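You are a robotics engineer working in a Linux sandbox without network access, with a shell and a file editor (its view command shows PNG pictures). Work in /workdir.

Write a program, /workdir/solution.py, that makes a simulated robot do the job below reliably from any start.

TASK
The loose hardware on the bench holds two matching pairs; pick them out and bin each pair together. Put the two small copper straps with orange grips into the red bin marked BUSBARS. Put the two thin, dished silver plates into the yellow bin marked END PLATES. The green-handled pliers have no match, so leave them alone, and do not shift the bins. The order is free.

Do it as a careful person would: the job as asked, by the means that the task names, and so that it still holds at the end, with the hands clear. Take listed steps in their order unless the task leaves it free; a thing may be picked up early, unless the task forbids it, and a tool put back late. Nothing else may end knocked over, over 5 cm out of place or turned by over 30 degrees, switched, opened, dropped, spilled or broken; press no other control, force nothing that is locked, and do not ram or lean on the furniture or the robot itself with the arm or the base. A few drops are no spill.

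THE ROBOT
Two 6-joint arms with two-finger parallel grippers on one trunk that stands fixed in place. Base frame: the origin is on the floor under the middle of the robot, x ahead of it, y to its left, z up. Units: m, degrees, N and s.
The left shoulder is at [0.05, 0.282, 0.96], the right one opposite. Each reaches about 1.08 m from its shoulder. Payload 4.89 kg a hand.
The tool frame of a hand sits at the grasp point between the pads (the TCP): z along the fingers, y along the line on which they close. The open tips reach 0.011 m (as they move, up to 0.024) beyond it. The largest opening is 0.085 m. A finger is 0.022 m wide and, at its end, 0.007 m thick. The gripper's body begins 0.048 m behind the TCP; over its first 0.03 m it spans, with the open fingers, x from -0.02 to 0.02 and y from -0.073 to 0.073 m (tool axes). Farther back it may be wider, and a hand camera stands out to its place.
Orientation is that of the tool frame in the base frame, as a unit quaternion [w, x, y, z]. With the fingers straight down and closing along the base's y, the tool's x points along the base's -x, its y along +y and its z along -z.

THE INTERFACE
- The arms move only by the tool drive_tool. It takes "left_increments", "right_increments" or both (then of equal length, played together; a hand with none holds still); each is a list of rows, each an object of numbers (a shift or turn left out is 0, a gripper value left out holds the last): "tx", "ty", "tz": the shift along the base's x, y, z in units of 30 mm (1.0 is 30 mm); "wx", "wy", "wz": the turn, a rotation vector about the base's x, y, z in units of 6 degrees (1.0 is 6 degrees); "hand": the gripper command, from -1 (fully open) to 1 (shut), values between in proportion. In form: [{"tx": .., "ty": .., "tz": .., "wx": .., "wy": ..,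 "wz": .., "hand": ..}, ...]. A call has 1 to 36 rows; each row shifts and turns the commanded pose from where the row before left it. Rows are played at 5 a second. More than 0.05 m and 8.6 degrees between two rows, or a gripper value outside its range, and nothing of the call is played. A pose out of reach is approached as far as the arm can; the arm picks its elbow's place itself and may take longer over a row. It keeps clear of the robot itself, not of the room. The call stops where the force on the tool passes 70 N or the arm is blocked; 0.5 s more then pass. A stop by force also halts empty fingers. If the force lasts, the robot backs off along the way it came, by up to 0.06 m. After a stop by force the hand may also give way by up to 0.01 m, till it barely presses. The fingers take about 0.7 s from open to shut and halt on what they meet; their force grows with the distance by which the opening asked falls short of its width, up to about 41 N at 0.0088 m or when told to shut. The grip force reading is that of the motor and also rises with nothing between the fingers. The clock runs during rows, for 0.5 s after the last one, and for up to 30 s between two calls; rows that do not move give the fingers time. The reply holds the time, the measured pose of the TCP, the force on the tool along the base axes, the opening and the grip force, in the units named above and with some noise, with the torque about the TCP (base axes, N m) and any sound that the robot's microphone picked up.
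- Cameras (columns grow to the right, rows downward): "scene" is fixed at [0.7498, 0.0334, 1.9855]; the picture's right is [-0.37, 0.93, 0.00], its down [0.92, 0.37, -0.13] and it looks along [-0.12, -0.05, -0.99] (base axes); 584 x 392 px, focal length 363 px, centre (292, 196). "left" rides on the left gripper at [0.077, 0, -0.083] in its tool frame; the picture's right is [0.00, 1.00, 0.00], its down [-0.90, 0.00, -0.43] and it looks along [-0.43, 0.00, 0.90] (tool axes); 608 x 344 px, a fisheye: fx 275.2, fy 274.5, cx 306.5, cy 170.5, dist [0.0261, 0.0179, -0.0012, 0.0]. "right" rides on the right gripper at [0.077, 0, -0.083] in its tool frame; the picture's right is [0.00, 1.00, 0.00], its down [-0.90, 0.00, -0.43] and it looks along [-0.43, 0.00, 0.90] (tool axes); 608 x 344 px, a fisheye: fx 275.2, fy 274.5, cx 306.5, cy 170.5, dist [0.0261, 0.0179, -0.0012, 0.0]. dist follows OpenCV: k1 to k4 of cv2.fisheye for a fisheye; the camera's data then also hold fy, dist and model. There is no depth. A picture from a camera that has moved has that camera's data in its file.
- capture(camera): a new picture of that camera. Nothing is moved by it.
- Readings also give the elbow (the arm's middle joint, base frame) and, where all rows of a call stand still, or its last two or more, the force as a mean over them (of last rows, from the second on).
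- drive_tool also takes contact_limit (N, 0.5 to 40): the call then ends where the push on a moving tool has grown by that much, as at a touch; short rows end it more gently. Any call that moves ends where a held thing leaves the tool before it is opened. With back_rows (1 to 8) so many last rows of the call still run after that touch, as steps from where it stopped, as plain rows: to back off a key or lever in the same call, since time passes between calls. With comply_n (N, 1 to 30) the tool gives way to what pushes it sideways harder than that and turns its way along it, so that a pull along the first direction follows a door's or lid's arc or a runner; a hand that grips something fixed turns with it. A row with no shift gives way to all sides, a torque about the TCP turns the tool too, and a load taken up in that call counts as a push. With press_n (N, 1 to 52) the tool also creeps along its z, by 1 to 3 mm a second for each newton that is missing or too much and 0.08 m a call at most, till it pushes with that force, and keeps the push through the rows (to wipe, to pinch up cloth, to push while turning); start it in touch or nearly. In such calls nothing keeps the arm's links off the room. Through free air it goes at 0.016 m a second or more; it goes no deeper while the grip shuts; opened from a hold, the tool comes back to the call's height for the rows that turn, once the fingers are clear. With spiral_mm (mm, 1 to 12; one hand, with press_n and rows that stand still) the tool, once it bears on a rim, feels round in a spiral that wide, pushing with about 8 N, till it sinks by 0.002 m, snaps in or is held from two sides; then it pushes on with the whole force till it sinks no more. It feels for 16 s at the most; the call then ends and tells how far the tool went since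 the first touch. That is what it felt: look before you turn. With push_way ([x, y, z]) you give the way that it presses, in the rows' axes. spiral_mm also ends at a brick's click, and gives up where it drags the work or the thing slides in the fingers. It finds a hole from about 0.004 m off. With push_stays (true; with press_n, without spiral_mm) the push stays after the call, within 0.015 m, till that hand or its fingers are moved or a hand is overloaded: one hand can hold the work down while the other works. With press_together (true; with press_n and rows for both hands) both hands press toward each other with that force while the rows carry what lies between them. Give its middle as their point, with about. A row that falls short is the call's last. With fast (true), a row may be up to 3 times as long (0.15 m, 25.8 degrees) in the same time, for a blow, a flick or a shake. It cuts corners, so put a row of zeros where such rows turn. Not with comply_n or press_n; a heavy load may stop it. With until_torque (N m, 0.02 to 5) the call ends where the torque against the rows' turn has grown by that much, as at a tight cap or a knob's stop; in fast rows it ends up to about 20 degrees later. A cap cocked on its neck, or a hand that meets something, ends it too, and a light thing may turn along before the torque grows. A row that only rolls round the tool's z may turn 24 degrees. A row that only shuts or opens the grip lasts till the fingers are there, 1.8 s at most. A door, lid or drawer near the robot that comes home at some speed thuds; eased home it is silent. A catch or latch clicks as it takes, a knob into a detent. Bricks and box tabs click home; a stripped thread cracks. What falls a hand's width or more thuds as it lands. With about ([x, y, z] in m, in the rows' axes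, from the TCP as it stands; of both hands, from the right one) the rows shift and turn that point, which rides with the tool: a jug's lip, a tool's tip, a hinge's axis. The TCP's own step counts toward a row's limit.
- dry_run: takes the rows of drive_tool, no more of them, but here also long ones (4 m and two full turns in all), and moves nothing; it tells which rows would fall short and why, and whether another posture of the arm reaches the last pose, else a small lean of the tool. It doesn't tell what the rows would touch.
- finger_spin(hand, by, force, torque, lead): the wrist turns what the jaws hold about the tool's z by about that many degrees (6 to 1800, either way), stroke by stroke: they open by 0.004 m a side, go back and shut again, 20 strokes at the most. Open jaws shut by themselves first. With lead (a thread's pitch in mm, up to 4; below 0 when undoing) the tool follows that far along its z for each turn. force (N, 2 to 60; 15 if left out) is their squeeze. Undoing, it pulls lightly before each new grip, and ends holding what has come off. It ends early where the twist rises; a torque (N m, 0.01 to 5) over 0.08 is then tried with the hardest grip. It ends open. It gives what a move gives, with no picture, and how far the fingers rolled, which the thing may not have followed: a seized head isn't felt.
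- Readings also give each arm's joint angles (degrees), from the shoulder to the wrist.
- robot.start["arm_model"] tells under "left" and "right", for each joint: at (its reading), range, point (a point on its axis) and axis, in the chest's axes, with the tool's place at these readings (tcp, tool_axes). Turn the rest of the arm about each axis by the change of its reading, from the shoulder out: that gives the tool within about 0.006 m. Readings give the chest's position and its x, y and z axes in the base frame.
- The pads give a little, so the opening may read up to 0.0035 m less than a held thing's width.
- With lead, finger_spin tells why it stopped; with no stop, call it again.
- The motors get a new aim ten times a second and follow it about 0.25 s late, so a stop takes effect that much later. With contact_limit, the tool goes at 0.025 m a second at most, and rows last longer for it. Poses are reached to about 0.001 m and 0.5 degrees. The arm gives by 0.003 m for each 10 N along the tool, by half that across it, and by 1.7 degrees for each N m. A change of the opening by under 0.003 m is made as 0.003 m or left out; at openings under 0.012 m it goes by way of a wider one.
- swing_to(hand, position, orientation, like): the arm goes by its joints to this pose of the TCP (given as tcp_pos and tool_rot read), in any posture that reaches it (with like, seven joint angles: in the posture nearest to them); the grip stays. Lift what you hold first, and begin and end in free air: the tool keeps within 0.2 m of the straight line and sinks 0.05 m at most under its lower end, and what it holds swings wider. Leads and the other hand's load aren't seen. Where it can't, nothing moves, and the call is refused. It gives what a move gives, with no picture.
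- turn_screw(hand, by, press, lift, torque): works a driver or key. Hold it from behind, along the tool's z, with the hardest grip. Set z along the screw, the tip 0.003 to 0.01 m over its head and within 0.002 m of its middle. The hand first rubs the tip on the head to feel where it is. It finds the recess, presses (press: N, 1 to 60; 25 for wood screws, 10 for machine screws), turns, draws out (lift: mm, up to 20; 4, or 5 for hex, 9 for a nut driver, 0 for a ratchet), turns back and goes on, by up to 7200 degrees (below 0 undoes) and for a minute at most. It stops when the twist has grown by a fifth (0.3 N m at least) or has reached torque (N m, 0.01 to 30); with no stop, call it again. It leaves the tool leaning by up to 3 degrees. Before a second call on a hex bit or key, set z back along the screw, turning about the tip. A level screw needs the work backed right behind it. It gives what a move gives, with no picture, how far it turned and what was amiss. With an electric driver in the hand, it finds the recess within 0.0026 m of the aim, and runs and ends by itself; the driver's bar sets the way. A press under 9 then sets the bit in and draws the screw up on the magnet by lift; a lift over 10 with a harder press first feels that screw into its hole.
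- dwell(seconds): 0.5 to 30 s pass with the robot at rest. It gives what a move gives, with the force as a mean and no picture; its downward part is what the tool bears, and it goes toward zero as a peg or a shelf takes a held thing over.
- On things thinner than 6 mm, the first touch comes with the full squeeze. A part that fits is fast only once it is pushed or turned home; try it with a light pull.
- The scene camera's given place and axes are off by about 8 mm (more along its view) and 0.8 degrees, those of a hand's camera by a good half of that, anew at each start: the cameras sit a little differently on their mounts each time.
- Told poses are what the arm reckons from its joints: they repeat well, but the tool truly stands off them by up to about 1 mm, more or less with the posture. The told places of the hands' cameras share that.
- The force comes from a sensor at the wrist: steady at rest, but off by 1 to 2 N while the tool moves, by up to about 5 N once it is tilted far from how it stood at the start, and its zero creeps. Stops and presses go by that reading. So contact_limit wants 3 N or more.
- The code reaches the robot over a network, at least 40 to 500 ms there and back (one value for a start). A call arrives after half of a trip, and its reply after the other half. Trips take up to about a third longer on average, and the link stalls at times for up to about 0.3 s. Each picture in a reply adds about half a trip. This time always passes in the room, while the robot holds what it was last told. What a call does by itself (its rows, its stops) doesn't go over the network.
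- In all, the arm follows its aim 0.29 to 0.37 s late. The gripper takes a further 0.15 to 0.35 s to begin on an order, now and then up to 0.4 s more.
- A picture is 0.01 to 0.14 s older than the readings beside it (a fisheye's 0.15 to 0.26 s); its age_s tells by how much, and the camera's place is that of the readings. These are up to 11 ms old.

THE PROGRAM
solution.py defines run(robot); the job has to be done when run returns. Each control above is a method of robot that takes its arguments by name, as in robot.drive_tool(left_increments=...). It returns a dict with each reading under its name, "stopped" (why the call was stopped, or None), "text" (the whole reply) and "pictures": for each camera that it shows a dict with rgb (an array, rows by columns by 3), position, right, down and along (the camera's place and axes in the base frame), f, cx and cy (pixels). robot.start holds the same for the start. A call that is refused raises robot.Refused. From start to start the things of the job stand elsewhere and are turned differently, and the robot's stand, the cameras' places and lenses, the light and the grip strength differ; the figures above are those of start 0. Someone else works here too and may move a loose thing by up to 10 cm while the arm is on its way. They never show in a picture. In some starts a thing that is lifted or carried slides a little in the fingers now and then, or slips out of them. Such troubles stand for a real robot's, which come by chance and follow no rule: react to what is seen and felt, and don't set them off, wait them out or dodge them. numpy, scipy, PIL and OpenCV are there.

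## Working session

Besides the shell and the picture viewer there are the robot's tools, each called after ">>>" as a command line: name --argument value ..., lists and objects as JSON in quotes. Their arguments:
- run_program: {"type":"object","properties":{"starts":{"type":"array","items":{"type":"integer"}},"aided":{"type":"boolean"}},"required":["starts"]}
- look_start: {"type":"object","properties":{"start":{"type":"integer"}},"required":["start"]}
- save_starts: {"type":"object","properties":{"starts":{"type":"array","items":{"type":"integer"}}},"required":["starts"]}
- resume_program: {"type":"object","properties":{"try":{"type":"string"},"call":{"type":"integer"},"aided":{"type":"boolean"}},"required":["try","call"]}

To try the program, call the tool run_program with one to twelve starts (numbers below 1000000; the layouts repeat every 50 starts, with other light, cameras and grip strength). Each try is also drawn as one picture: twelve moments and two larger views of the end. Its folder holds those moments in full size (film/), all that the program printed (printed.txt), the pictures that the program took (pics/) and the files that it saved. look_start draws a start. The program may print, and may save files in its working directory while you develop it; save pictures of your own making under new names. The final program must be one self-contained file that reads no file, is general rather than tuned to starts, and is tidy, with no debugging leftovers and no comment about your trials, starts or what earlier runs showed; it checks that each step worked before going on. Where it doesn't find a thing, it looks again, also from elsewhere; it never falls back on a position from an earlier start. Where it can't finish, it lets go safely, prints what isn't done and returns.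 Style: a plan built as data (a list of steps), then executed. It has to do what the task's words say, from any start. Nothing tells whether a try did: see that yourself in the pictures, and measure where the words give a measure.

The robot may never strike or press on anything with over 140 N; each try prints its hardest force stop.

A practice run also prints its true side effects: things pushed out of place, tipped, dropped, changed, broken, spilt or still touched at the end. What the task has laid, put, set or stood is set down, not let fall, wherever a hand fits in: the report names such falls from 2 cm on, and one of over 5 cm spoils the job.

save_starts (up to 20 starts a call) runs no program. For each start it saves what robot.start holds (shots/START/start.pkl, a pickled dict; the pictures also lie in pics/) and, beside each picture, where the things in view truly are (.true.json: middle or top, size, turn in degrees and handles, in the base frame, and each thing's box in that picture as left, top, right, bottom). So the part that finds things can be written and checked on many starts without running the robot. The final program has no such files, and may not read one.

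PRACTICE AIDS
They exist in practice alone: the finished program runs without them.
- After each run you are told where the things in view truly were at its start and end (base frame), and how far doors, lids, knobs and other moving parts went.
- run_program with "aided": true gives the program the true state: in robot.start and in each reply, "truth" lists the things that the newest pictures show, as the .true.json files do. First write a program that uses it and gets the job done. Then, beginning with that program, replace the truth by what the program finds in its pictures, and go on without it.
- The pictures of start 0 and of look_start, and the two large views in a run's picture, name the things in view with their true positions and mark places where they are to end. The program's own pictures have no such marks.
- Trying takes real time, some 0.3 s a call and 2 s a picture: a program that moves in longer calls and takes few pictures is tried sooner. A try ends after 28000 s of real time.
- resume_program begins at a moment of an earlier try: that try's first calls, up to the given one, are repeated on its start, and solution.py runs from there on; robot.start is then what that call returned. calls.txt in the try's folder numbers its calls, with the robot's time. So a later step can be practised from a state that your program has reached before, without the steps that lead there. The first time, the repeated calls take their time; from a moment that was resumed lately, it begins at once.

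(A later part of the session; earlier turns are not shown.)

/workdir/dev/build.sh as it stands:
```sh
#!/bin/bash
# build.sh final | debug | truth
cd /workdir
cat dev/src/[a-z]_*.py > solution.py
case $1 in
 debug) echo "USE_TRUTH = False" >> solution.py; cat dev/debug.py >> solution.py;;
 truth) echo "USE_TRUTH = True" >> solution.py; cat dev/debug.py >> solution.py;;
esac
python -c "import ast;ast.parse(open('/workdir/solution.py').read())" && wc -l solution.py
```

```bash
cd /workdir && cat dev/src/d_plan.py
```

```text
# ---------------------------------------------------------------- choosing poses and paths

Viewpoint = namedtuple('Viewpoint', 'cost side pose')
Pick = namedtuple('Pick', 'cost side hover pose opening width relay')
Place = namedtuple('Place', 'cost hover pose thing')
Slide = namedtuple('Slide', 'cost side hover pose path')
Hold = namedtuple('Hold', 'cost side skew roll perch')     # perch: where the plate goes, if not into the bin
Pinch = namedtuple('Pinch', 'cost side way_in pose way_up grip perch')
Lay = namedtuple('Lay', 'cost way across stages')

SLIDE_OPENING, PINCH_OPENING, RELEASE = 0.04, 0.045, 0.012
PLATE_KEPT = 0.030             # how far behind the edge an overhanging plate's middle stays
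TURN_RATE = 190                # degrees that a plate follows the fingers for each metre it slides
RELAY_COST = 2.5               # of setting a plate down on the way to its bin
ENTRY_PITCH, STAND_PITCH, ENTRY_FOOT = 60, 52, 0.082
# While it is lowered, the plate's top end rests on the lower pad:
# the plate's slope, the hand's pitch, the opening, and how much of the pad lies under the plate.
LOWERING = np.array([(46, 54, 0.030, 0.026), (38, 58, 0.040, 0.028), (30, 62, 0.045, 0.028),
                     (23, 66, 0.050, 0.026), (17, 72, 0.055, 0.016), (12, 76, 0.060, 0.005)])


def heading(v):
    return np.degrees(np.arctan2(v[..., 1], v[..., 0]))


def other(side):
    return 'left' if side == 'right' else 'right'


def frame_of(thing):
    """A loose thing's pose, at its middle."""
    return Pose(thing.point([0, 0, SIZE[thing.kind][2] / 2]), turn('z', thing.yaw))


def hull_of(kind):
    """Points on the edges of a loose thing, about its middle."""
    length, width, height = SIZE[kind]
    return np.vstack([outline(length, width, z, 0.012) for z in (-height / 2, height / 2)])


def backed(pose, distance):
    """The pose drawn back along the fingers."""
    return Pose(pose.p - np.asarray(distance)[..., None] * pose.R[..., 2], pose.R)


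def between(a, b, count):
    """Poses on the straight way from a to b, without a itself."""
    share = np.linspace(0, 1, count + 1)[1:, None]
    swing = Rotation.from_matrix(b.R @ a.R.T).as_rotvec()
    return Pose(a.p + share * (b.p - a.p), Rotation.from_rotvec(share * swing).as_matrix() @ a.R)


def link_gap(side, joints, solids):
    """Clearance of the forearm and wrist from the solids, the robot's beam and its other, parked arm."""
    base = shoulder(other(side))
    robot = [ROBOT_BEAM, Solid(base, (0.13, 0.2, 0.1), 0),
             Solid(base + [0.11, -0.083 * SIGN[side], 0], (0.09, 0.09, 0.45), 45)]
    return clearance(pose_for(side, np.nan_to_num(joints))[1], robot + solids) - LINK_RADIUS


def strain(side, pose):
    """A cost that grows toward the joint limits and is infinite beyond them."""
    left = slack(side, pose)
    return np.where(left > 0, ramp(left, 12, 0) ** 2, np.inf)


def effort(side, pose, now):
    """A small cost for the way from the arm's present joint angles."""
    return np.nan_to_num(np.abs(joints_for(side, pose) - now[side]).max(-1)) / 400


def shunned(world, side, pose):
    """A cost for poses like those that the arm has found no way to."""
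    return sum(4 * ((norm((pose.p - end.p)[..., :2]) < 0.08) & (np.sum(pose.R * end.R, (-1, -2)) > 2.9))
               for arm, end in world.dead_ends if arm == side)


def crowding(gap, least, roomy):
    return np.where(gap > least, 2 * ramp(gap, roomy, least) ** 2, np.inf)


def cheapest(costs, *extras, bound=np.inf, batch=200):
    """Index and total of the best candidate; each dear extra(indices) is asked only where it can matter."""
    order, best = np.argsort(costs), None
    for first in range(0, len(order), batch):
        some = order[first:first + batch]
        totals = costs[some]
        if not totals[0] < bound:
            break
        for extra in extras:
            some, totals = some[totals < bound], totals[totals < bound]
            totals = totals + (extra(some) if len(some) else 0)
        if len(some) and totals.min() < bound:
            best, bound = some[np.argmin(totals)], totals.min()
    return best, bound


def corners_of(points):
    return points[ConvexHull(points).vertices]


def best_of(options):
    return min((option for option in options if option), key=lambda option: option.cost, default=None)


def hover_over(world, side, pose, body, skip, least, rise=None):
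    """The nearest pose back along the fingers, or along rise, that is clear of everything."""
    solids = world.solids(skip) + [world.bench()]
    for distance in np.arange(least, 0.3, 0.02):
        hover = backed(pose, distance) if rise is None else shifted(pose, distance * rise)
        if slack(side, hover) <= 0:
            return None
        if clearance(carried(hover, body), solids) > 0.027:
            return hover
    return None


def plan_route(world, side, start, goal, body, skip=None):
    """Ways, as closely spaced poses, that take the hand with the points `body` through free air."""
    solids = world.solids(skip) + [world.bench()]
    needed = min(0.025, *(clearance(carried(pose, body), solids) - 0.004 for pose in (start, goal)))

    def raised(pose, height):
        inward = (shoulder(side) - pose.p) * [1, 1, 0]
        return shifted(pose, height * UP + inward * max(0.0, norm(inward) - 0.8))

    heights = sorted(itertools.product((0, 0.06, 0.12, 0.2), repeat=2), key=sum)
    stops = [[raised(pose, h) for pose, h in zip((start, goal), pair) if h] for pair in heights]
    stops += [vias[:1] + [Pose(np.array([0.55, (start.p[1] + goal.p[1]) / 2, 1.25]), DOWN)] + vias[1:]
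              for vias in stops]
    for vias in stops:
        if any(slack(side, pose) <= 0 for pose in vias):
            continue
        corners = [joints_for(side, pose) for pose in [start] + vias + [goal]]
        joints = chain(corners, 1)
        poses = pose_for(side, joints)[0]
        if (clearance(carried(one(poses, np.s_[::3]), body), solids).min() > needed
                and link_gap(side, joints, solids).min() > min(0, link_gap(side, joints[0], solids) - 0.005)):
            yield poses


def plan_viewpoint(world, side, points, now, body, avoid=()):
    """A pose from which the hand's camera has the points in sight, as steeply and closely as may be."""
    target = (points.min(0) + points.max(0)) / 2
    yaw, lean, distance, aim = grid(np.arange(0, 360, 15), [0, 12, 24, 36],
                                    np.arange(0.2, 0.55, 0.04), [6, 13, 20]).T
    outward = heading(target - shoulder(side))
    R = turn('z', outward) @ turn('y', -lean) @ turn('z', yaw - outward) @ DOWN
    eye = target + apply(R @ turn('y', -aim), -UP) * distance[:, None]
    poses = Pose(eye - apply(R, CAMERA), R)
    rays = (points - eye[:, None]) @ R
    pitch, sideways = heading(rays[..., [2, 0]] * [1, -1]), heading(vectors(rays[..., 2], np.abs(rays[..., 1])))
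    unseen = np.mean((pitch < -6) | (pitch > 31) | (sideways > 48), -1)
    height, aside = eye[:, 2] - BENCH, norm(eye[:, :2] - target[:2])
    costs = 8 * unseen + 4 * (height + 2 * aside ** 2 / height) + strain(side, poses) + effort(side, poses, now)
    costs += shunned(world, side, poses) + sum(2 * ramp(norm(eye - earlier), 0.15, 0) for earlier in avoid)
    solids = world.solids() + [world.bench()]
    best, cost = cheapest(costs, lambda i: crowding(clearance(carried(one(poses, i), body), solids), 0.03, 0.04))
    return None if best is None else Viewpoint(cost, side, one(poses, best))


def plan_place(world, side, strap, grip, width, bin_, now, bound=np.inf):
    """Where and how to set a held strap down: in the bin or, with none, where both arms reach it."""
    if bin_:
        spots = bin_.point(grid(np.linspace(-0.05, 0.05, 5), np.linspace(-0.036, 0.036, 7), [BIN_FLOOR]))
        yaws = bin_.yaw + grid([0, 180], [-30, -15, 0, 15, 30]).sum(1) + 90 * (abs(grip.R[1, 0]) < 0.7)
    else:
        spots = world.spots(*grid([0.07, 0.11, 0.15], np.linspace(-0.25, 0.25, 11)).T)
        spots, yaws = np.column_stack([spots, np.full(len(spots), BENCH)]), np.arange(0, 360, 30)
    leans = np.vstack([[0, 0], grid([5, 10, 16, 22, 30], np.arange(0, 360, 45))])
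    spot, yaw, lean = grid(*(np.arange(len(a)) for a in (spots, yaws, leans))).astype(int).T
    tilts = turn('z', leans[:, 1]) @ turn('y', leans[:, 0]) @ turn('z', -leans[:, 1])
    hand = np.vstack([hand_points(width), finger_points(width + RELEASE), finger_points(width + RELEASE) * [1, -1, 1]])
    body = np.vstack([hand, carried(grip, hull_of('strap'))])
    height = 0.002 - (carried(inverted(grip), body) @ tilts[:, 2].T).min(0)[lean]
    middles = Pose(spots[spot] + height[:, None] * UP, turn('z', yaws)[yaw] @ tilts[lean])
    poses = compose(middles, inverted(grip))
    drop = height - SIZE['strap'][2] / 2
    costs = np.where(drop < 0.015, 60 * drop + leans[lean, 0] / 30, np.inf)
    if not bin_:
        costs += 3 * np.abs(spots[spot, 1] - SIGN[side] * 0.1) + crowding(
            slack(other(side), Pose(spots + 0.02 * UP, DOWN))[spot], 0, 10)
    solids, corners = world.solids(strap, bin_), corners_of(body)

    def reach(some):
        pose = one(poses, some)
        return strain(side, pose) + strain(side, backed(pose, 0.19)) / 2 + effort(side, pose, now) + shunned(world, side, pose)

    def fits(some):
        return np.where(clearance(carried(one(poses, some), corners), solids) > 0.005, 0, np.inf)

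    def room(some):
        sweep = carried(backed(one(poses, some), np.array([0, 0.02, 0.05, 0.09])[:, None]), body)
        return crowding(clearance(sweep, solids).min(0), 0.005, 0.015)

    best, cost = cheapest(costs, reach, fits, room, bound=bound, batch=500)
    hover = best is not None and hover_over(world, side, one(poses, best), body, strap, 0.07)
    if not hover:
        return None
    laid = Thing('strap', middles.p[best, :2], heading(middles.R[best, :, 0]), 0.006, spots[0, 2])
    return Place(cost, hover, one(poses, best), laid)


def strap_grasps(world, side, strap, now):
    """Ways to pinch a strap by its grip, across or end to end."""
    inside = world.bin_at(strap.xy)
    solids = world.solids(strap, inside, max(LANE, world.depth(strap.xy) + 0.095))
    picks = []
    for yaw, lean, roll, play in grid([0, 90, 180, 270], [0, -8, 8, -16, 16, -25, 25], [0, -10, 10], [0.024, 0.014]):
        across = yaw % 180 == 0
        width = SIZE['strap'][1] if across else GRIP_LENGTH
        R = turn('z', strap.yaw + yaw) @ turn('y', lean) @ turn('x', roll) @ DOWN
        hand = np.vstack([hand_points(width), hand_points(width + play)])
        height = (0.003 if across else TAB_HEIGHT + 0.002) - (hand @ R[2]).min()
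        rise = (height - 0.008) / -R[2, 2]
        pose = Pose(strap.point([0, 0, 0.008]) - rise * R[:, 2], R)
        cost = (0 if across else 1 + 6 * world.has_fallen) + abs(lean) / 40 + abs(roll) / 10 + 0.8 * (play < 0.02)
        cost += strain(side, pose) + effort(side, pose, now) + shunned(world, side, pose)
        if np.isfinite(cost) and (across or not roll):
            sweep = carried(backed(pose, np.array([0, 0.025, 0.06, 0.1])), hand)
            cost += crowding(clearance(sweep, solids).min(), 0.002, 0.015)
            hover = np.isfinite(cost) and hover_over(world, side, pose, hand, strap, 0.1)
            if hover:
                picks.append(Pick(cost, side, hover, pose, width + play, width, False))
    return picks


def plan_pick(world, strap, now):
    """The best grasp from which the strap gets into its bin; else one that brings it to the other arm."""
    grasps = sorted((pick for side in SIGN for pick in strap_grasps(world, side, strap, now)),
                    key=lambda pick: pick.cost)
    best, bound = None, np.inf
    for pick in grasps:
        if pick.cost < bound:
            grip = compose(inverted(pick.pose), frame_of(strap))
            place = plan_place(world, pick.side, strap, grip, pick.width, world.bin(BIN_FOR['strap']),
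                               {pick.side: joints_for(pick.side, pick.pose)}, bound - pick.cost)
            if place:
                best, bound = pick._replace(cost=pick.cost + place.cost), pick.cost + place.cost
    return best or best_of(pick._replace(relay=True) for pick in grasps)


def plate_grip(skew, roll, bite):
    """The plate's pose in a hand that pinches its end: skewed in its plane, `bite` deep."""
    R = turn('z', skew) @ turn('y', 90) @ turn('z', roll)
    tool = Pose([-SIZE['plate'][0] / 2, 0, 0] + np.asarray(bite - tip_reach(0.006))[..., None] * R[..., 2], R)
    return inverted(tool)


def foot_frame(bin_, way, across, along, floor):
    """Frame at a standing plate's foot, facing the end wall; way is 1 for the front, -1 for the back."""
    return Pose(bin_.point([way * along, across, floor]), turn('z', bin_.yaw + 90 - 90 * way))


def standing(foot, pitch, grip):
    """The hand's pose when the plate in it stands on this foot at this pitch."""
    length, _, height = SIZE['plate']
    R = foot.R @ turn('y', pitch)
    return compose(Pose(foot.p - apply(R, [length / 2, 0, -height / 2]), R), inverted(grip))


def propping(foot, grip, slope, pitch, opening, under, lean):
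    """The open hand's pose when the plate's top end rests on its lower pad."""
    length, tool = SIZE['plate'][0], inverted(grip)
    aside = tool.p[1] - tool.R[1, 2] / tool.R[0, 2] * (tool.p[0] + length / 2)
    R = turn('z', lean) @ tool.R
    top = Pose(foot.p + apply(foot.R @ turn('y', slope), [-length, 0, 0]), foot.R @ turn('y', pitch))
    return compose(top, Pose([0, aside, opening / 2] + (under - tip_reach(opening)) * R[:, 2], R))


def wall_distance(way):
    return BIN_FRONT if way > 0 else BIN_BACK


def floor_under(world, point):
    """Height of the bin's floor at a point, with the plates that already lie there."""
    length, width, height = SIZE['plate']
    return BIN_FLOOR + height * sum(np.all(np.abs(plate.local(point)[:2]) < (length / 2, width / 2 + 0.03))
                                    for plate in world.of_kind('plate') if world.is_binned(plate))


def entry_poses(world, bin_, lay, grip):
    """The hand's poses with the plate's foot over the rim and on the floor, clear of the end wall."""
    floor = floor_under(world, bin_.point([lay.way * ENTRY_FOOT, lay.across, 0]))
    return [standing(foot_frame(bin_, lay.way, lay.across, ENTRY_FOOT, z), ENTRY_PITCH, grip)
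            for z in (0.18, floor)]


def plan_lay(world, side, plate, grip, ways=(1, -1)):
    """How to stand a held plate against an end wall of its bin and lower it as far as the hand fits."""
    bin_ = world.bin(BIN_FOR['plate'])
    solids = world.solids(plate, bin_)
    shut, options = hand_points(0.006), []
    for way, across in itertools.product(ways, (0, -0.008, 0.008)):
        lay = Lay(0, way, across, [])
        above, entered = entry_poses(world, bin_, lay, grip)
        foot = foot_frame(bin_, way, across, wall_distance(way) - 0.003, BIN_FLOOR)
        gripped = [above, *(shifted(entered, z * UP) for z in (0, 0.03, 0.06)), standing(foot, STAND_PITCH, grip)]
        gripped = Pose(*map(np.array, zip(*gripped)))
        cost = abs(across) * 40 + strain(side, gripped).max()
        if not np.isfinite(cost):
            continue
        cost += crowding(clearance(carried(gripped, shut), solids).min(), 0.004, 0.012)
        for spread, lean in itertools.product((0, 1, 2), (0, -10, 10)):
            stages, tight = [], 0.02 * abs(lean)
            for i, stage in enumerate(LOWERING):
                stage = np.append(stage, 0) + np.array([0, 3 * spread, 0.011 * spread, 0, lean]) * min(1, i / 3)
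                pose = propping(foot, grip, *stage)
                leaving = Pose(*map(np.array, zip(pose, *way_out(pose))))
                gap = clearance(carried(leaving, hand_points(stage[2])), solids).min()
                if gap < 0.005 or slack(side, leaving).min() <= 0:
                    break
                stages.append(stage)
                tight = max(tight, 0.02 * abs(lean) + 0.3 * crowding(gap, 0.005, 0.012) + 0.5 * strain(side, leaving).max())
                options.append(Lay(cost + tight + 0.15 * spread + (stage[0] / 20) ** 2, way, across, list(stages)))
    return best_of(option for option in options if np.isfinite(option.cost))


def way_out(pose):
    """Poses by which the hand slips out from under a lowered plate and leaves the bin."""
    clear = backed(pose, 0.035)
    return [clear] + [Pose(np.array([*clear.p[:2], BENCH + z]), pose.R) for z in (0.16, 0.22)]


def pinch_costs(world, side, middles, skew, roll):
    """Costs, poses, starting shifts and bites for pinching plates that lie at these poses."""
    bites = np.array([0.031, 0.027, 0.023, 0.019])[:, None]
    poses = compose(middles, inverted(plate_grip(np.full(bites.shape, skew), roll, bites)))
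    poses = Pose(poses.p, np.broadcast_to(poses.R, poses.p.shape + (3,)))
    hand = np.vstack([hand_points(0.006), hand_points(PINCH_OPENING)])
    costs = 40 * (0.031 - bites) + crowding(clearance(carried(poses, hand), [world.bench()]), 0.005, 0.012)
    costs = costs + strain(side, poses) + crowding(link_gap(side, joints_for(side, poses), [world.bench()]), 0, 0.02)
    best = np.argmin(costs, 0), np.arange(len(middles.p))
    poses, costs, bites = one(poses, best), costs[best], bites[best[0], 0]
    along_edge = np.array([world.edge[1], 1, 0])
    starts = np.stack(np.broadcast_arrays(-(bites[:, None] + 0.018) * poses.R[..., 2],
                                          0.09 * along_edge, -0.09 * along_edge))
    begun = Pose(poses.p + starts, np.broadcast_to(poses.R, starts.shape + (3,)))
    extra = [[0], [0.3], [0.3]] + 0.5 * strain(side, begun) + 0.5 * strain(side, shifted(begun, 0.12 * UP))
    extra += crowding(link_gap(side, joints_for(side, begun), [world.bench()]), 0, 0.01) + shunned(world, side, begun)
    best = np.argmin(extra, 0), np.arange(len(middles.p))
    return costs + extra[best], poses, starts[best], bites


def pinch_at(world, plate, middle, hold):
    """How to pinch the plate, or let go of it, where it overhangs at this pose; None if that cannot be."""
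    costs, poses, starts, bites = pinch_costs(world, hold.side, Pose(middle.p[None], middle.R[None]), hold.skew, hold.roll)
    pose, grip, solids = one(poses, 0), plate_grip(hold.skew, hold.roll, bites[0]), world.solids(plate)
    start = shifted(pose, starts[0])
    if np.isinf(costs[0]) or clearance(carried(between(start, pose, 4), hand_points(PINCH_OPENING)), solids).min() < 0.005:
        return None
    loose = shifted(pose, 0.012 * UP)
    for inward in (0.08, 0.04, 0):
        lifted = shifted(pose, [inward, 0, 0.12])
        way = between(loose, lifted, 8)
        if (slack(hold.side, way).min() > 0 and clearance(carried(way, hand_points(0.006)), [world.bench()]).min() > 0.006
                and clearance(carried(one(way, np.s_[1:]), carried(grip, hull_of('plate'))), solids).min() > 0.008 + inward / 4):
            return Pinch(hold.cost + costs[0], hold.side, [shifted(start, 0.12 * UP), start], pose, [loose, lifted], grip, hold.perch)
    return None


def plan_pinch(world, plate, holds):
    middle = frame_of(Thing('plate', plate.xy, wrap(plate.yaw, 180)))
    return best_of(pinch_at(world, plate, middle, hold) for hold in holds)


def edge_spots(world):
    """Poses of a plate that overhangs, all along the edge."""
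    ys, yaws = grid(np.arange(-0.54, 0.481, 0.03), np.arange(-30, 31, 5)).T
    return Pose(np.column_stack([world.spots(PLATE_KEPT, ys), np.full(len(ys), BENCH + 0.003)]), turn('z', yaws))


def spot_costs(world, plate, spots, holds):
    """For each spot, the cost of taking the plate from there by the best of these holds."""
    costs = np.min([hold.cost + pinch_costs(world, hold.side, spots, hold.skew, hold.roll)[0] for hold in holds], 0)
    gap = clearance(carried(spots, outline(*SIZE['plate'][:2], 0, 0.012)), world.solids(plate))
    ys = spots.p[:, 1]
    return costs + crowding(gap, 0.008, 0.02) + np.abs(ys - world.bin(BIN_FOR['plate']).xy[1]) + 2 * ramp(np.abs(ys), 0.25, 0.55)


def crosses_joint(world, ys, yaws):
    """Whether a plate on each path slides onto another bench top, on whose rim it would catch."""
    if world.joint is None:
        return np.zeros(ys.shape[:-1], bool)
    (length, width, _), angle = SIZE['plate'], np.radians(yaws)
    extent = (length * np.abs(np.sin(angle)) + width * np.abs(np.cos(angle))) / 2
    beyond = np.stack([extent + ys - world.joint, extent - ys + world.joint])
    least, margin = np.minimum.accumulate(beyond, -1), 0.009
    return np.any((least < margin) & (beyond > -margin) & (beyond > least + 0.002), (0, -1))


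def plan_holds(world, plate):
    """Ways to hold the plate: those that get it into its bin, and those that carry it along the edge for them."""
    holds, spots = [], edge_spots(world)
    for side, skew, roll in itertools.product(SIGN, (0, -10, 10, -20, 20, -30, 30), (90, -90)):
        lay = plan_lay(world, side, plate, plate_grip(skew, roll, 0.028))
        if lay:
            holds.append(Hold(lay.cost + abs(skew) / 20, side, skew, roll, None))
    holds = sorted(holds, key=lambda hold: hold.cost)[:10]
    if not holds:
        return []
    direct, ys, yaws = spot_costs(world, plate, spots, holds), spots.p[:, 1], heading(spots.R[..., 0])
    good = np.argsort(direct)[:80]
    shift, twist = ys[good] - ys[:, None], yaws[good] - yaws[:, None]
    onward = direct[good] + 0.5 * (np.abs(shift) + np.abs(twist) > 0) + 3 * np.abs(shift) + np.abs(twist) / 50
    onward[crosses_joint(world, vectors(ys[:, None] - 0.012 * np.sign(shift), ys[good]), vectors(yaws[:, None], yaws[good]))] = np.inf
    for side, skew, roll in itertools.product(SIGN, (0, -15, 15, -30, 30), (90, -90)):
        hold = Hold(abs(skew) / 20, side, skew, roll, None)
        costs = spot_costs(world, plate, spots, [hold]) + onward.min(1)
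        costs[norm(spots.p[:, :2] - plate.xy) < 0.07] = np.inf
        best = np.argmin(costs)
        perch = np.isfinite(costs[best]) and pinch_at(world, plate, one(spots, best), hold)
        if perch:
            holds.append(hold._replace(cost=costs[best] + RELAY_COST, perch=perch))
    return holds


def slide_paths(world, plate, goals, rng, count=20000, points=40):
    """Random broken lines from the plate to the goals (y, yaw), turning it no faster than it follows."""
    goal = rng.integers(len(goals), size=count)
    end = world.spots(PLATE_KEPT, goals[goal, 0])
    twist = wrap(goals[goal, 1] - plate.yaw, 180)
    bends = rng.integers(4, size=count)
    spread = rng.uniform(0.03, 0.2, count)
    corners = [np.broadcast_to(plate.xy, end.shape)]
    for i in range(3):
        y = plate.xy[1] + (end[:, 1] - plate.xy[1]) * rng.random(count) + spread * rng.uniform(-1, 1, count)
        via = world.spots(rng.uniform(PLATE_KEPT + 0.008, 0.18, count), y)
        corners.append(np.where((i < bends)[:, None], via, corners[-1]))
    corners = np.stack(corners + [end], 1)
    legs = norm(np.diff(corners, axis=1))
    length = legs.sum(1)
    gone = np.linspace(0, 1, points) * length[:, None]
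    done = np.clip((gone[..., None] - (legs.cumsum(1) - legs)[:, None]) / (legs[:, None] + 1e-9), 0, 1)
    xy = corners[:, :1] + done @ np.diff(corners, axis=1)
    needed = np.abs(twist) / TURN_RATE
    span = needed + (length - needed) * rng.random(count)
    begin = (length - span) * rng.random(count)
    turned = twist[:, None] * np.clip((gone - begin[:, None]) / (span[:, None] + 1e-9), 0, 1)
    costs = np.where(length >= needed, 2.5 * length + 0.15 * bends + 0.4 * needed / (span + 1e-9), np.inf)
    return goal, costs, xy, plate.yaw + turned


def plan_slide(world, plate, holds, now):
    """A way to slide a plate, under two fingertips, to where it overhangs and can be pinched."""
    spots = edge_spots(world)
    goals = vectors(spots.p[:, 1], heading(spots.R[..., 0]))
    worth = spot_costs(world, plate, spots, holds)
    worth[crosses_joint(world, vectors(plate.xy[1], goals[:, 0] + 0.03 * np.sign(plate.xy[1] - goals[:, 0])),
                        np.full((len(goals), 2), plate.yaw)) & (np.abs(goals[:, 0] - plate.xy[1]) > 0.12)] = np.inf
    good = np.flatnonzero(worth < worth.min() + 8)
    if not len(good):
        return None
    goal, costs, xy, yaw = slide_paths(world, plate, goals[good], np.random.default_rng(0))
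    step = norm(xy[:, 1] - xy[:, 0])
    gone = step[:, None] * np.arange(xy.shape[1])
    costs += worth[good][goal] + 5 * step * ramp(world.depth(xy), 0.07, PLATE_KEPT).sum(1)
    costs[crosses_joint(world, xy[..., 1], yaw)] = np.inf
    solids = world.solids(plate, room=max(LANE, world.depth(plate.xy) + 0.095))
    footprint = outline(*SIZE['plate'][:2], 0, 0.012)
    hand, slides = hand_points(SLIDE_OPENING), []
    for side, flip in itertools.product(SIGN, (90, -90)):
        fingers = Pose((0.003 + tip_reach(SLIDE_OPENING)) * UP, turn('z', flip) @ DOWN)
        pose = compose(frame_of(plate), fingers)
        hover = slack(side, pose) > 0 and hover_over(world, side, pose, hand, plate, 0.12)
        if not hover or clearance(carried(backed(pose, np.array([0, 0.03])), hand), solids).min() < 0.002:
            continue
        body = np.vstack([footprint, carried(fingers, hand[np.abs(hand[:, 0]) > 0.045])])

        def frames(some):
            return Pose(vectors(xy[some, :, 0], xy[some, :, 1], BENCH + 0.003), turn('z', yaw[some]))

        def reach(some):
            poses = compose(frames(some), fingers)
            leaps = np.nan_to_num(np.abs(np.diff(joints_for(side, poses), axis=1))).max((1, 2))
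            return np.where(leaps < 60, strain(side, poses).max(1), np.inf)

        def room(some):
            gap = clearance(carried(frames(some), body), solids)
            eased = gap + np.maximum(0, 0.02 - gap[:, :1] - 0.2 * gone[some])
            return crowding(np.where(gap < np.minimum(gap[:, :1], 0.004) - 0.002, 0, eased).min(1), 0.006, 0.02)

        best, cost = cheapest(costs, reach, room, bound=min([np.inf] + [slide.cost for slide in slides]))
        if best is not None:
            path = compose(frames(best), fingers)
            slides.append(Slide(cost + effort(side, pose, now) + shunned(world, side, pose), side, hover, pose, path))
    return best_of(slides)


def plan_fetch(world, plate, now, patience=1.0):
    """The next thing to do with a plate: a Pinch, unless a Slide is better by more than `patience`."""
    holds = plan_holds(world, plate)
    pinch = plan_pinch(world, plate, holds)
    if not holds or pinch and pinch.cost < holds[0].cost + patience:
        return pinch
    slide = plan_slide(world, plate, holds, now)
    return pinch if pinch and (not slide or pinch.cost < slide.cost + patience) else slide
```

```bash
cd /workdir && cat dev/src/e_arm.py
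```

```text
# ---------------------------------------------------------------- driving an arm

ROW_KEYS = ('tx', 'ty', 'tz', 'wx', 'wy', 'wz')
ROW_SHIFT, ROW_TURN, MOST_ROWS = 0.03, 6, 36
FELL_SHORT, LOST_TOUCH = 'fell short', 'left the tool'
Load = namedtuple('Load', 'thing grip width source')     # grip: its pose in the hand; source: how it was taken


def hand_command(opening):
    return max(-1.0, float(1 - 2 * opening / OPEN))


def gap_between(a, b):
    """Distance and angle between two poses."""
    cosine = (np.sum(a.R * b.R, axis=(-1, -2)) - 1) / 2
    return norm(a.p - b.p), np.degrees(np.arccos(np.clip(cosine, -1, 1)))


def is_near(a, b, distance, angle):
    return all(np.less(gap_between(a, b), (distance, angle)))


def thinned(poses, step, angle):
    """Evenly spaced poses of a closely spaced way, at most a step and an angle apart, without its first."""
    shifts, turns = gap_between(one(poses, np.s_[1:]), one(poses, np.s_[:-1]))
    gone = np.append(0, np.cumsum(np.maximum(shifts / step, turns / angle)))
    marks = np.linspace(0, gone[-1], int(gone[-1]) + 2)[1:]
    return one(poses, np.minimum(np.searchsorted(gone, marks - 1e-9), len(gone) - 1))


class Arm:
    """One arm: its readings, what it holds, its way back to free air, and moves that check themselves."""

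    def __init__(self, robot, side):
        self.robot, self.side = robot, side
        self.load = None
        self.way_back = []
        self.mount, self.mount_score = np.zeros(4), 0
        self.read(robot.start)
        self.aim = self.pose

    def read(self, reply):
        rotation = Rotation.from_quat(np.roll(reply[f'{self.side}_tool_rot'], -1))
        self.pose = Pose(np.array(reply[f'{self.side}_tcp_pos']), rotation.as_matrix())
        self.joints = np.delete(reply[f'{self.side}_joint angles'], 2)
        self.opening = reply[f'{self.side}_gripper_width']
        return reply['stopped']

    def rows_to(self, poses):
        p, R = np.vstack([self.aim.p, poses.p]), np.concatenate([[self.aim.R], poses.R])
        turns = Rotation.from_matrix(R[1:] @ transposed(R[:-1])).as_rotvec(degrees=True)
        return [dict(zip(ROW_KEYS, map(float, row)))
                for row in np.hstack([np.diff(p, axis=0) / ROW_SHIFT, turns / ROW_TURN])]

    def play(self, rows, **options):
        try:
            return self.read(self.robot.drive_tool(**{f'{self.side}_increments': rows}, **options))
        except self.robot.Refused as refusal:
            raise Setback(f'the {self.side} arm refused a move ({refusal})')

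    def can_follow(self, poses):
        some = np.unique(np.linspace(0, len(poses.p) - 1, MOST_ROWS).astype(int))
        try:
            reply = self.robot.dry_run(**{f'{self.side}_increments': self.rows_to(one(poses, some))})
        except self.robot.Refused:
            return False
        return 'fall short' not in reply['text']

    def follow(self, poses, opening=None, **options):
        """Drives through the poses and returns why it stopped early, if it did."""
        hand = {} if opening is None else {'hand': hand_command(opening)}
        for first in range(0, len(poses.p), MOST_ROWS):
            some = one(poses, np.s_[first:first + MOST_ROWS])
            stopped = self.play([{**row, **hand} for row in self.rows_to(some)], **options)
            if not stopped and not is_near(one(some, -1), self.pose, 0.012, 4):
                self.wait()
                stopped = None if is_near(one(some, -1), self.pose, 0.012, 4) else FELL_SHORT
            self.aim = self.pose
            self.check_load(stopped)
            if stopped:
                return stopped
        return None

    def go(self, goal, step, opening=None, **options):
        """Goes straight toward the goal and returns why it stopped early, if it did."""
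        for _ in range(3):
            distance, angle = gap_between(self.aim, goal)
            count = int(max(distance / step, angle / min(7, 400 * step))) + 1
            stopped = self.follow(between(self.aim, goal, count), opening, **options)
            if LOST_TOUCH not in (stopped or ''):
                break
        return stopped

    def move(self, goal, step=0.035, limit=None, opening=None):
        """Goes straight to the goal. With a limit, it stops at a touch and says whether there was one."""
        stopped = self.go(goal, step, opening, **({'contact_limit': limit} if limit else {}))
        if stopped == FELL_SHORT or stopped and not limit:
            raise Setback(f'the {self.side} arm did not get to its aim')
        return bool(stopped)

    def approach(self, goal, limit=5):
        """Goes gently to a goal that should be free."""
        if self.move(goal, 0.01, limit):
            raise Setback(f'the {self.side} hand met something unexpected')

    def touch(self, expected, early, late, limit=3):
        """Feels straight down for a touch near the expected pose; returns how much higher it came."""
        if not self.move(shifted(expected, -late * UP), 0.002, limit):
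            raise Setback(f'the {self.side} hand found nothing where it should have touched')
        higher = self.pose.p[2] - expected.p[2]
        if higher > early:
            raise Setback(f'the {self.side} hand touched something too early')
        return higher

    def drag(self, poses, force):
        """Follows a few poses at the height at which the fingertips press with this force."""
        poses = Pose(np.column_stack([poses.p[:, :2], np.full(len(poses.p), self.aim.p[2])]), poses.R)
        self.play([{'tx': 0.0}] * 3 + self.rows_to(poses), press_n=force)
        self.aim = self.pose

    def grip(self, opening):
        if abs(opening - self.opening) > 0.002:
            self.play([{'hand': hand_command(opening)}])

    def take(self, thing, grip, source, *widths):
        """Shuts the fingers on the thing, which has to prove one of these widths."""
        before = self.opening
        self.grip(0)
        closed = self.opening
        if all(abs(closed - width) > 0.004 for width in widths):
            self.grip(before)
            raise Setback(f'the fingers closed to {closed * 1000:.0f} mm, not on the {thing.kind}')
        self.load = Load(thing, grip, closed, source)

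    def release(self, opening):
        self.load = None
        self.grip(opening)

    def check_load(self, stopped):
        if self.load and (self.opening < self.load.width / 2 or LOST_TOUCH in (stopped or '')):
            self.wait()
            if self.opening < self.load.width / 2:
                load, self.load = self.load, None
                raise Slip(load.thing)

    def wait(self):
        self.read(self.robot.dwell(seconds=0.5))

    def withdraw(self):
        while self.way_back:
            self.go(self.way_back[0], 0.02)
            self.way_back.pop(0)

    def body(self):
        """Points on the hand and its load, in the tool's frame."""
        hand = hand_points(self.opening)
        return np.vstack([hand, carried(self.load.grip, hull_of(self.load.thing.kind))]) if self.load else hand

    def view(self):
        """What the hand's camera shows, apart from the hand and its load."""
        self.wait()
        picture = self.robot.capture(camera=self.side)['pictures'][self.side]
        if self.opening > OPEN - 0.001:
            mount, score = fit_mount(picture, self.pose)
            if score > self.mount_score:
                self.mount, self.mount_score = mount, score
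        finger = finger_points(self.opening)
        tip = finger[:, 2] - tip_reach(self.opening)
        parts = [part * [1, s, 1] for part in (finger[tip > -0.039], finger[tip < -0.03]) for s in (1, -1)]
        parts.append(grid([-0.02, 0.02], [-0.05, 0, 0.05], [-0.048, -0.07]))
        if self.load:
            parts.append(carried(self.load.grip, hull_of(self.load.thing.kind) * [1.15, 1.3, 1.5]))
        return View(picture, self.mount, [carried(self.pose, part) for part in parts])
```

```bash
cd /workdir && cat dev/src/f_job.py; dev/build.sh debug
```

```text
# ---------------------------------------------------------------- the job

Step = namedtuple('Step', 'action thing')
ROUNDS = 14
TRUSTED = 0.0055               # doubt up to which a thing needs no closer look
PRESS = 12                     # force with which the fingertips slide a plate
STRETCH = 10                   # rows of a slide between two looks


def park_pose(side):
    return Pose(np.array([0.35, -0.58 * SIGN[side], 1.22]), DOWN)


def has_moved(thing, earlier, distance, angle):
    period = 180 if thing.kind in BIN_FOR else 360
    return norm(thing.xy - earlier.xy) > distance or abs(wrap(thing.yaw - earlier.yaw, period)) > angle


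def correction(thing, earlier):
    """The motion that takes a thing from where it was believed to be to where it is."""
    R = turn('z', wrap(thing.yaw - earlier.yaw, 180))
    return Pose(thing.point([0, 0, 0]) - R @ earlier.point([0, 0, 0]), R)


def put(thing, middle):
    """Notes that a thing should now lie at this pose."""
    thing.xy, thing.yaw, thing.doubt = middle.p[:2], heading(middle.R[:, 0]), 0.01


def required(plan, what):
    if not plan:
        raise Setback(f'found no way to {what}')
    return plan


class Job:
    """Looks at the bench, makes a list of steps and works through it, until nothing is left to do."""

    def __init__(self, robot):
        self.robot = robot
        self.arms = {side: Arm(robot, side) for side in SIGN}
        self.world = World()
        self.setbacks = Counter()
        self.hard_to_see = set()

    # -------- moving

    def joints(self):
        return {side: arm.joints for side, arm in self.arms.items()}

    def holder(self):
        return next((arm for arm in self.arms.values() if arm.load), None)

    def travel(self, arm, goal):
        arm.withdraw()
        if is_near(arm.pose, goal, 0.02, 7):
            if not is_near(arm.pose, goal, 0.002, 1):
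                arm.move(goal)
            return
        ways = plan_route(self.world, arm.side, arm.pose, goal, arm.body(), arm.load and arm.load.thing)
        for poses in (thinned(way, 0.03, 6) for way in itertools.islice(ways, 8)):
            if arm.can_follow(poses):
                arm.follow(poses)
                arm.wait()
                if not is_near(arm.pose, goal, 0.012, 4):
                    break
                return
        self.world.dead_ends.append((arm.side, goal))
        raise Setback(f'found no free way for the {arm.side} arm')

    def park(self, arm):
        self.travel(arm, park_pose(arm.side))
        arm.grip(OPEN)

    def reach(self, side, pose, opening=OPEN):
        """Brings an empty hand to a pose in free air, with the other arm out of the way."""
        self.park(self.arms[other(side)])
        arm = self.arms[side]
        arm.withdraw()
        arm.grip(opening)
        self.travel(arm, pose)
        return arm

    # -------- looking

    def look(self, arm):
        return self.world.learn(arm.view())

    def viewpoint(self, points, avoid):
        return best_of(plan_viewpoint(self.world, side, points, self.joints(), hand_points(OPEN), avoid)
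                       for side in SIGN)

    def look_at(self, points, avoid=()):
        """Looks at the points with whichever hand does it best; returns the things seen."""
        viewpoint = self.viewpoint(points, avoid)
        return self.look(self.reach(viewpoint.side, viewpoint.pose)) if viewpoint else []

    def inspect(self, thing):
        """Looks closely at a thing and, if it is not there, around it from two other places."""
        length, width, height = SIZE[thing.kind]
        tried = []
        for margin in (0.04, 0.2, 0.2):
            seen = self.look_at(thing.point(outline(length + margin, width + margin, height, 0.04)), tried)
            if thing in seen and thing.doubt < (TRUSTED if margin < 0.1 else 2 * TRUSTED):
                return True
            tried += [carried(arm.pose, CAMERA[None])[0] for arm in self.arms.values()]
        self.world.refute(thing)
        return False

    def find_again(self, thing):
        if not self.inspect(thing):
            raise Setback(f'the {thing.kind} is not where it was')

    def confirm(self, arm, thing, distance, angle):
        """Whether the hand's camera shows the thing where it was believed to be."""
        earlier = replace(thing)
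        if thing in self.look(arm):
            return not has_moved(thing, earlier, distance, angle)
        if (thing, distance) in self.hard_to_see:
            return True
        self.find_again(thing)
        if not has_moved(thing, earlier, distance, angle):
            self.hard_to_see.add((thing, distance))
        return False

    def survey(self):
        """An overview, a close look at all that is uncertain, and a search for whatever is missing."""
        world = self.world
        for arm in self.arms.values():
            self.park(arm)
        world.learn(View(self.robot.capture(camera='scene')['pictures']['scene']))
        patches = [(depth, y) for depth in (0.12, 0.38) for y in (0, 0.3, -0.3, 0.6, -0.6)]
        looked = set()
        while True:
            unsure = [thing for thing in world.things if thing.doubt > TRUSTED and thing not in looked
                      and not world.is_binned(thing)]
            if unsure:
                looked.add(unsure[0])
                self.inspect(unsure[0])
            elif world.missing() and patches:
                self.look_at(Thing('patch', world.spots(*patches.pop(0)), 0).point(outline(0.26, 0.34, 0, 0.05)))
            else:
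                break

    # -------- straps

    def pick(self, strap):
        for _ in range(5):
            pick = required(plan_pick(self.world, strap, self.joints()), 'grasp a strap')
            arm, planned = self.reach(pick.side, pick.hover), replace(strap)
            if not self.confirm(arm, strap, 0.005, 4):
                continue
            hover, pose = (compose(correction(strap, planned), pose) for pose in (pick.hover, pick.pose))
            grip = compose(inverted(pose), frame_of(strap))
            arm.move(hover, opening=pick.opening)
            arm.way_back = [hover]
            arm.approach(pose)
            if self.confirm(arm, strap, 0.01, 12):
                arm.take(strap, grip, pick, pick.width, SIZE['strap'][2])
                arm.withdraw()
                return
        raise Setback('the strap does not stay in one place')

    def set_down(self, strap, aside=False):
        """Sets the held strap into its bin, or aside on the bench if only the other arm gets it there."""
        arm = self.holder()
        bin_ = None if aside or arm.load.source.relay else self.world.bin(BIN_FOR['strap'])
        for _ in range(3):
            place = required(plan_place(self.world, arm.side, strap, arm.load.grip, arm.load.width, bin_,
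                                        self.joints()), 'set the strap down')
            self.travel(arm, place.hover)
            planned = bin_ and replace(bin_)
            self.look(arm)
            if not bin_ or not has_moved(bin_, planned, 0.005, 3):
                break
        else:
            raise Setback('the red bin does not stay in one place')
        arm.way_back = [place.hover]
        arm.approach(backed(place.pose, 0.015))
        if not arm.move(place.pose, 0.002, 3):
            arm.touch(place.pose, 0.015, 0.008)
        strap.xy, strap.yaw, strap.doubt, strap.base = astuple(place.thing)[1:]
        arm.release(arm.load.width + RELEASE)
        arm.withdraw()

    # -------- plates

    def slide(self, plate):
        """Slides the plate to the edge, anew if need be, until it lies right for a pinch."""
        world, surveyed = self.world, False
        for attempt in range(12):
            slide = required(plan_fetch(world, plate, self.joints(), 1 + attempt / 4), 'get a plate to the edge')
            if isinstance(slide, Pinch):
                return
            planned = {thing: replace(thing) for thing in world.things}
            if not surveyed:
                surveyed = True
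                self.look_at(carried(one(slide.path, np.s_[::8]), outline(0.16, 0.2, 0, 0.1)).reshape(-1, 3))
                if any(thing not in planned or has_moved(thing, planned[thing], 0.008, 6) for thing in world.things):
                    continue
            arm = self.reach(slide.side, slide.hover)
            if not self.confirm(arm, plate, 0.007, 5) or has_moved(plate, planned[plate], 0.008, 5):
                continue
            pose = compose(correction(plate, planned[plate]), slide.pose)
            arm.move(shifted(pose, (slide.hover.p - pose.p)[2] * UP), opening=SLIDE_OPENING)
            arm.way_back = [arm.pose]
            arm.approach(shifted(pose, 0.014 * UP))
            if self.confirm(arm, plate, 0.009, 8):
                arm.touch(pose, 0.005, 0.005, 4)
                self.drag(arm, plate, thinned(slide.path, 0.008, 3))
                arm.withdraw()
                arm.grip(OPEN)
                self.confirm(arm, plate, 0.03, 30)
        raise Setback('the plate does not come to lie at the edge')

    def drag(self, arm, plate, poses):
        """Draws the plate along under the fingertips, stretch by stretch, while it keeps up with them."""
        seat, done = compose(inverted(arm.pose), frame_of(plate)), 0
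        while done < len(poses.p):
            stretch = one(poses, np.s_[done:done + STRETCH])
            arm.drag(stretch, PRESS)
            arm.way_back = [shifted(arm.pose, height * UP) for height in (0.015, 0.12)]
            distance, angle = gap_between(stretch, arm.pose)
            done += np.argmin(distance + angle / 400) + 1
            put(plate, compose(arm.pose, seat))
            expected = replace(plate)
            if plate not in self.look(arm) or has_moved(plate, expected, 0.009, 9):
                return

    def pinch(self, plate):
        for _ in range(3):
            pinch = required(plan_pinch(self.world, plate, plan_holds(self.world, plate)), 'pinch a plate')
            arm, planned = self.reach(pinch.side, pinch.way_in[0], PINCH_OPENING), replace(plate)
            if self.confirm(arm, plate, 0.015, 10):
                break
            self.find_again(plate)
        else:
            raise Setback('the plate does not stay in one place')
        plate.xy, plate.yaw = planned.xy, planned.yaw
        arm.way_back = pinch.way_in[:1]
        arm.approach(pinch.way_in[1], 8)
        arm.way_back = pinch.way_in[::-1]
        arm.approach(pinch.pose)
        arm.take(plate, pinch.grip, pinch, SIZE['plate'][2])
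        arm.way_back = list(pinch.way_up)
        arm.withdraw()

    def perch(self, plate, pinch):
        """Sets the held plate down at the edge, by the reverse of a pinch."""
        arm = self.holder()
        self.travel(arm, pinch.way_up[1])
        arm.way_back = pinch.way_up[1:]
        arm.approach(pinch.way_up[0], 4)
        arm.touch(pinch.pose, 0.012, 0.008)
        put(plate, compose(arm.pose, arm.load.grip))
        arm.release(PINCH_OPENING)
        arm.way_back = pinch.way_in[::-1]
        arm.withdraw()

    def lay(self, plate):
        """Stands the held plate on the bin's floor by an end wall, then lowers it on the opened hand."""
        arm, world = self.holder(), self.world
        bin_, grip = world.bin(BIN_FOR['plate']), arm.load.grip
        if arm.load.source.perch:
            return self.perch(plate, arm.load.source.perch)
        for _ in range(3):
            lay = required(plan_lay(world, arm.side, plate, grip), 'lay the plate into its bin')
            above, entered = entry_poses(world, bin_, lay, grip)
            self.travel(arm, above)
            planned = replace(bin_)
            self.look(arm)
            if not has_moved(bin_, planned, 0.005, 3):
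                break
        else:
            raise Setback('the yellow bin does not stay in one place')
        above, entered = entry_poses(world, bin_, lay, grip)
        arm.move(above)
        arm.way_back = [above]
        arm.approach(shifted(entered, 0.025 * UP), 4)
        longer = arm.touch(entered, 0.025, 0.012) / np.sin(np.radians(ENTRY_PITCH))
        grip = shifted(grip, longer * grip.R[:, 0])
        along = wall_distance(lay.way) - 0.005
        floor = floor_under(world, bin_.point([lay.way * along, lay.across, 0]))
        foot = foot_frame(bin_, lay.way, lay.across, along, floor)
        stood = standing(foot, STAND_PITCH, grip)
        arm.way_back = [shifted(entered, 0.03 * UP), above]
        arm.move(shifted(arm.pose, 0.008 * UP))
        arm.approach(shifted(stood, 0.008 * UP), 4)
        foot = shifted(foot, arm.touch(stood, 0.012, 0.012) * UP)
        lying = bin_.point([lay.way * (along - SIZE['plate'][0] / 2), lay.across, floor])
        plate.xy, plate.yaw, plate.doubt, plate.base = lying[:2], bin_.yaw, 0.01, lying[2]
        arm.release(0.02)
        for stage in lay.stages:
            arm.way_back = way_out(arm.pose)
            arm.move(propping(foot, grip, *stage), 0.005, opening=stage[2])
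        clear, *arm.way_back = way_out(arm.pose)
        arm.move(clear, 0.004)
        arm.withdraw()

    # -------- the plan and its execution

    def check(self, thing):
        """Looks whether the thing lies where it was put, and whether that is its bin."""
        if thing.kind == 'plate' and self.world.is_binned(thing):
            tried = []
            for _ in range(3):
                viewpoint = required(self.viewpoint(thing.point(outline(0.18, 0.12, 0.05, 0.04)), tried), 'see into the bin')
                view = self.reach(viewpoint.side, viewpoint.pose).view()
                self.world.learn(view)
                if shows_metal(view, thing):
                    return
                tried.append(view.eye)
            self.world.refute(thing)
            raise Setback('the plate is not to be seen in its bin')
        self.find_again(thing)

    def make_plan(self):
        """The steps for all that is left: straps first, as they clear the bench for sliding the plates."""
        world = self.world
        actions = {'strap': (self.pick, self.set_down, self.check),
                   'plate': (self.slide, self.pinch, self.lay, self.check)}
        things = [thing for kind, colour in BIN_FOR.items() if world.bin(colour) for thing in world.unsorted(kind)]

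        def order(thing):
            if thing.kind == 'strap':
                return self.setbacks[thing], 0, world.depth(thing.xy)
            fetch = len(things) == PAIR and plan_fetch(world, thing, self.joints())
            return self.setbacks[thing], 1, fetch.cost if fetch else 100 - thing.xy[1]

        return [Step(action, thing) for thing in sorted(things, key=order) for action in actions[thing.kind]]

    def let_go(self):
        """Gets both hands into free air, with whatever they hold set back on the bench."""
        for arm in self.arms.values():
            arm.withdraw()
        arm = self.holder()
        if arm and arm.load.thing.kind == 'strap':
            self.set_down(arm.load.thing, aside=True)
        elif arm:
            self.perch(arm.load.thing, arm.load.source)

    def execute(self, plan):
        """Works through the steps, until a thing has only been handed on toward its bin."""
        for step in plan:
            try:
                step.action(step.thing)
            except Setback:
                self.setbacks[step.thing] += 1
                raise
            if step.action == self.check and not self.world.is_binned(step.thing):
                return

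    def work(self):
        for rounds_left in range(ROUNDS, -2, -1):
            try:
                self.let_go()
                self.survey()
                plan = self.make_plan() if rounds_left > 0 else []
                if not plan:
                    break
                self.execute(plan)
            except Setback as setback:
                print(f'Looking again: {setback}.')
                if isinstance(setback, Slip):
                    self.world.things.remove(setback.thing)
                    self.world.has_fallen = True

    def report(self):
        for kind, colour in BIN_FOR.items():
            count = self.world.count_binned(kind)
            print(f'{"Done" if count >= PAIR else "NOT DONE"}: {count} of {PAIR} {kind}s are in the {colour} bin.')


def run(robot):
    job = Job(robot)
    job.work()
    job.report()
1901 solution.py
```

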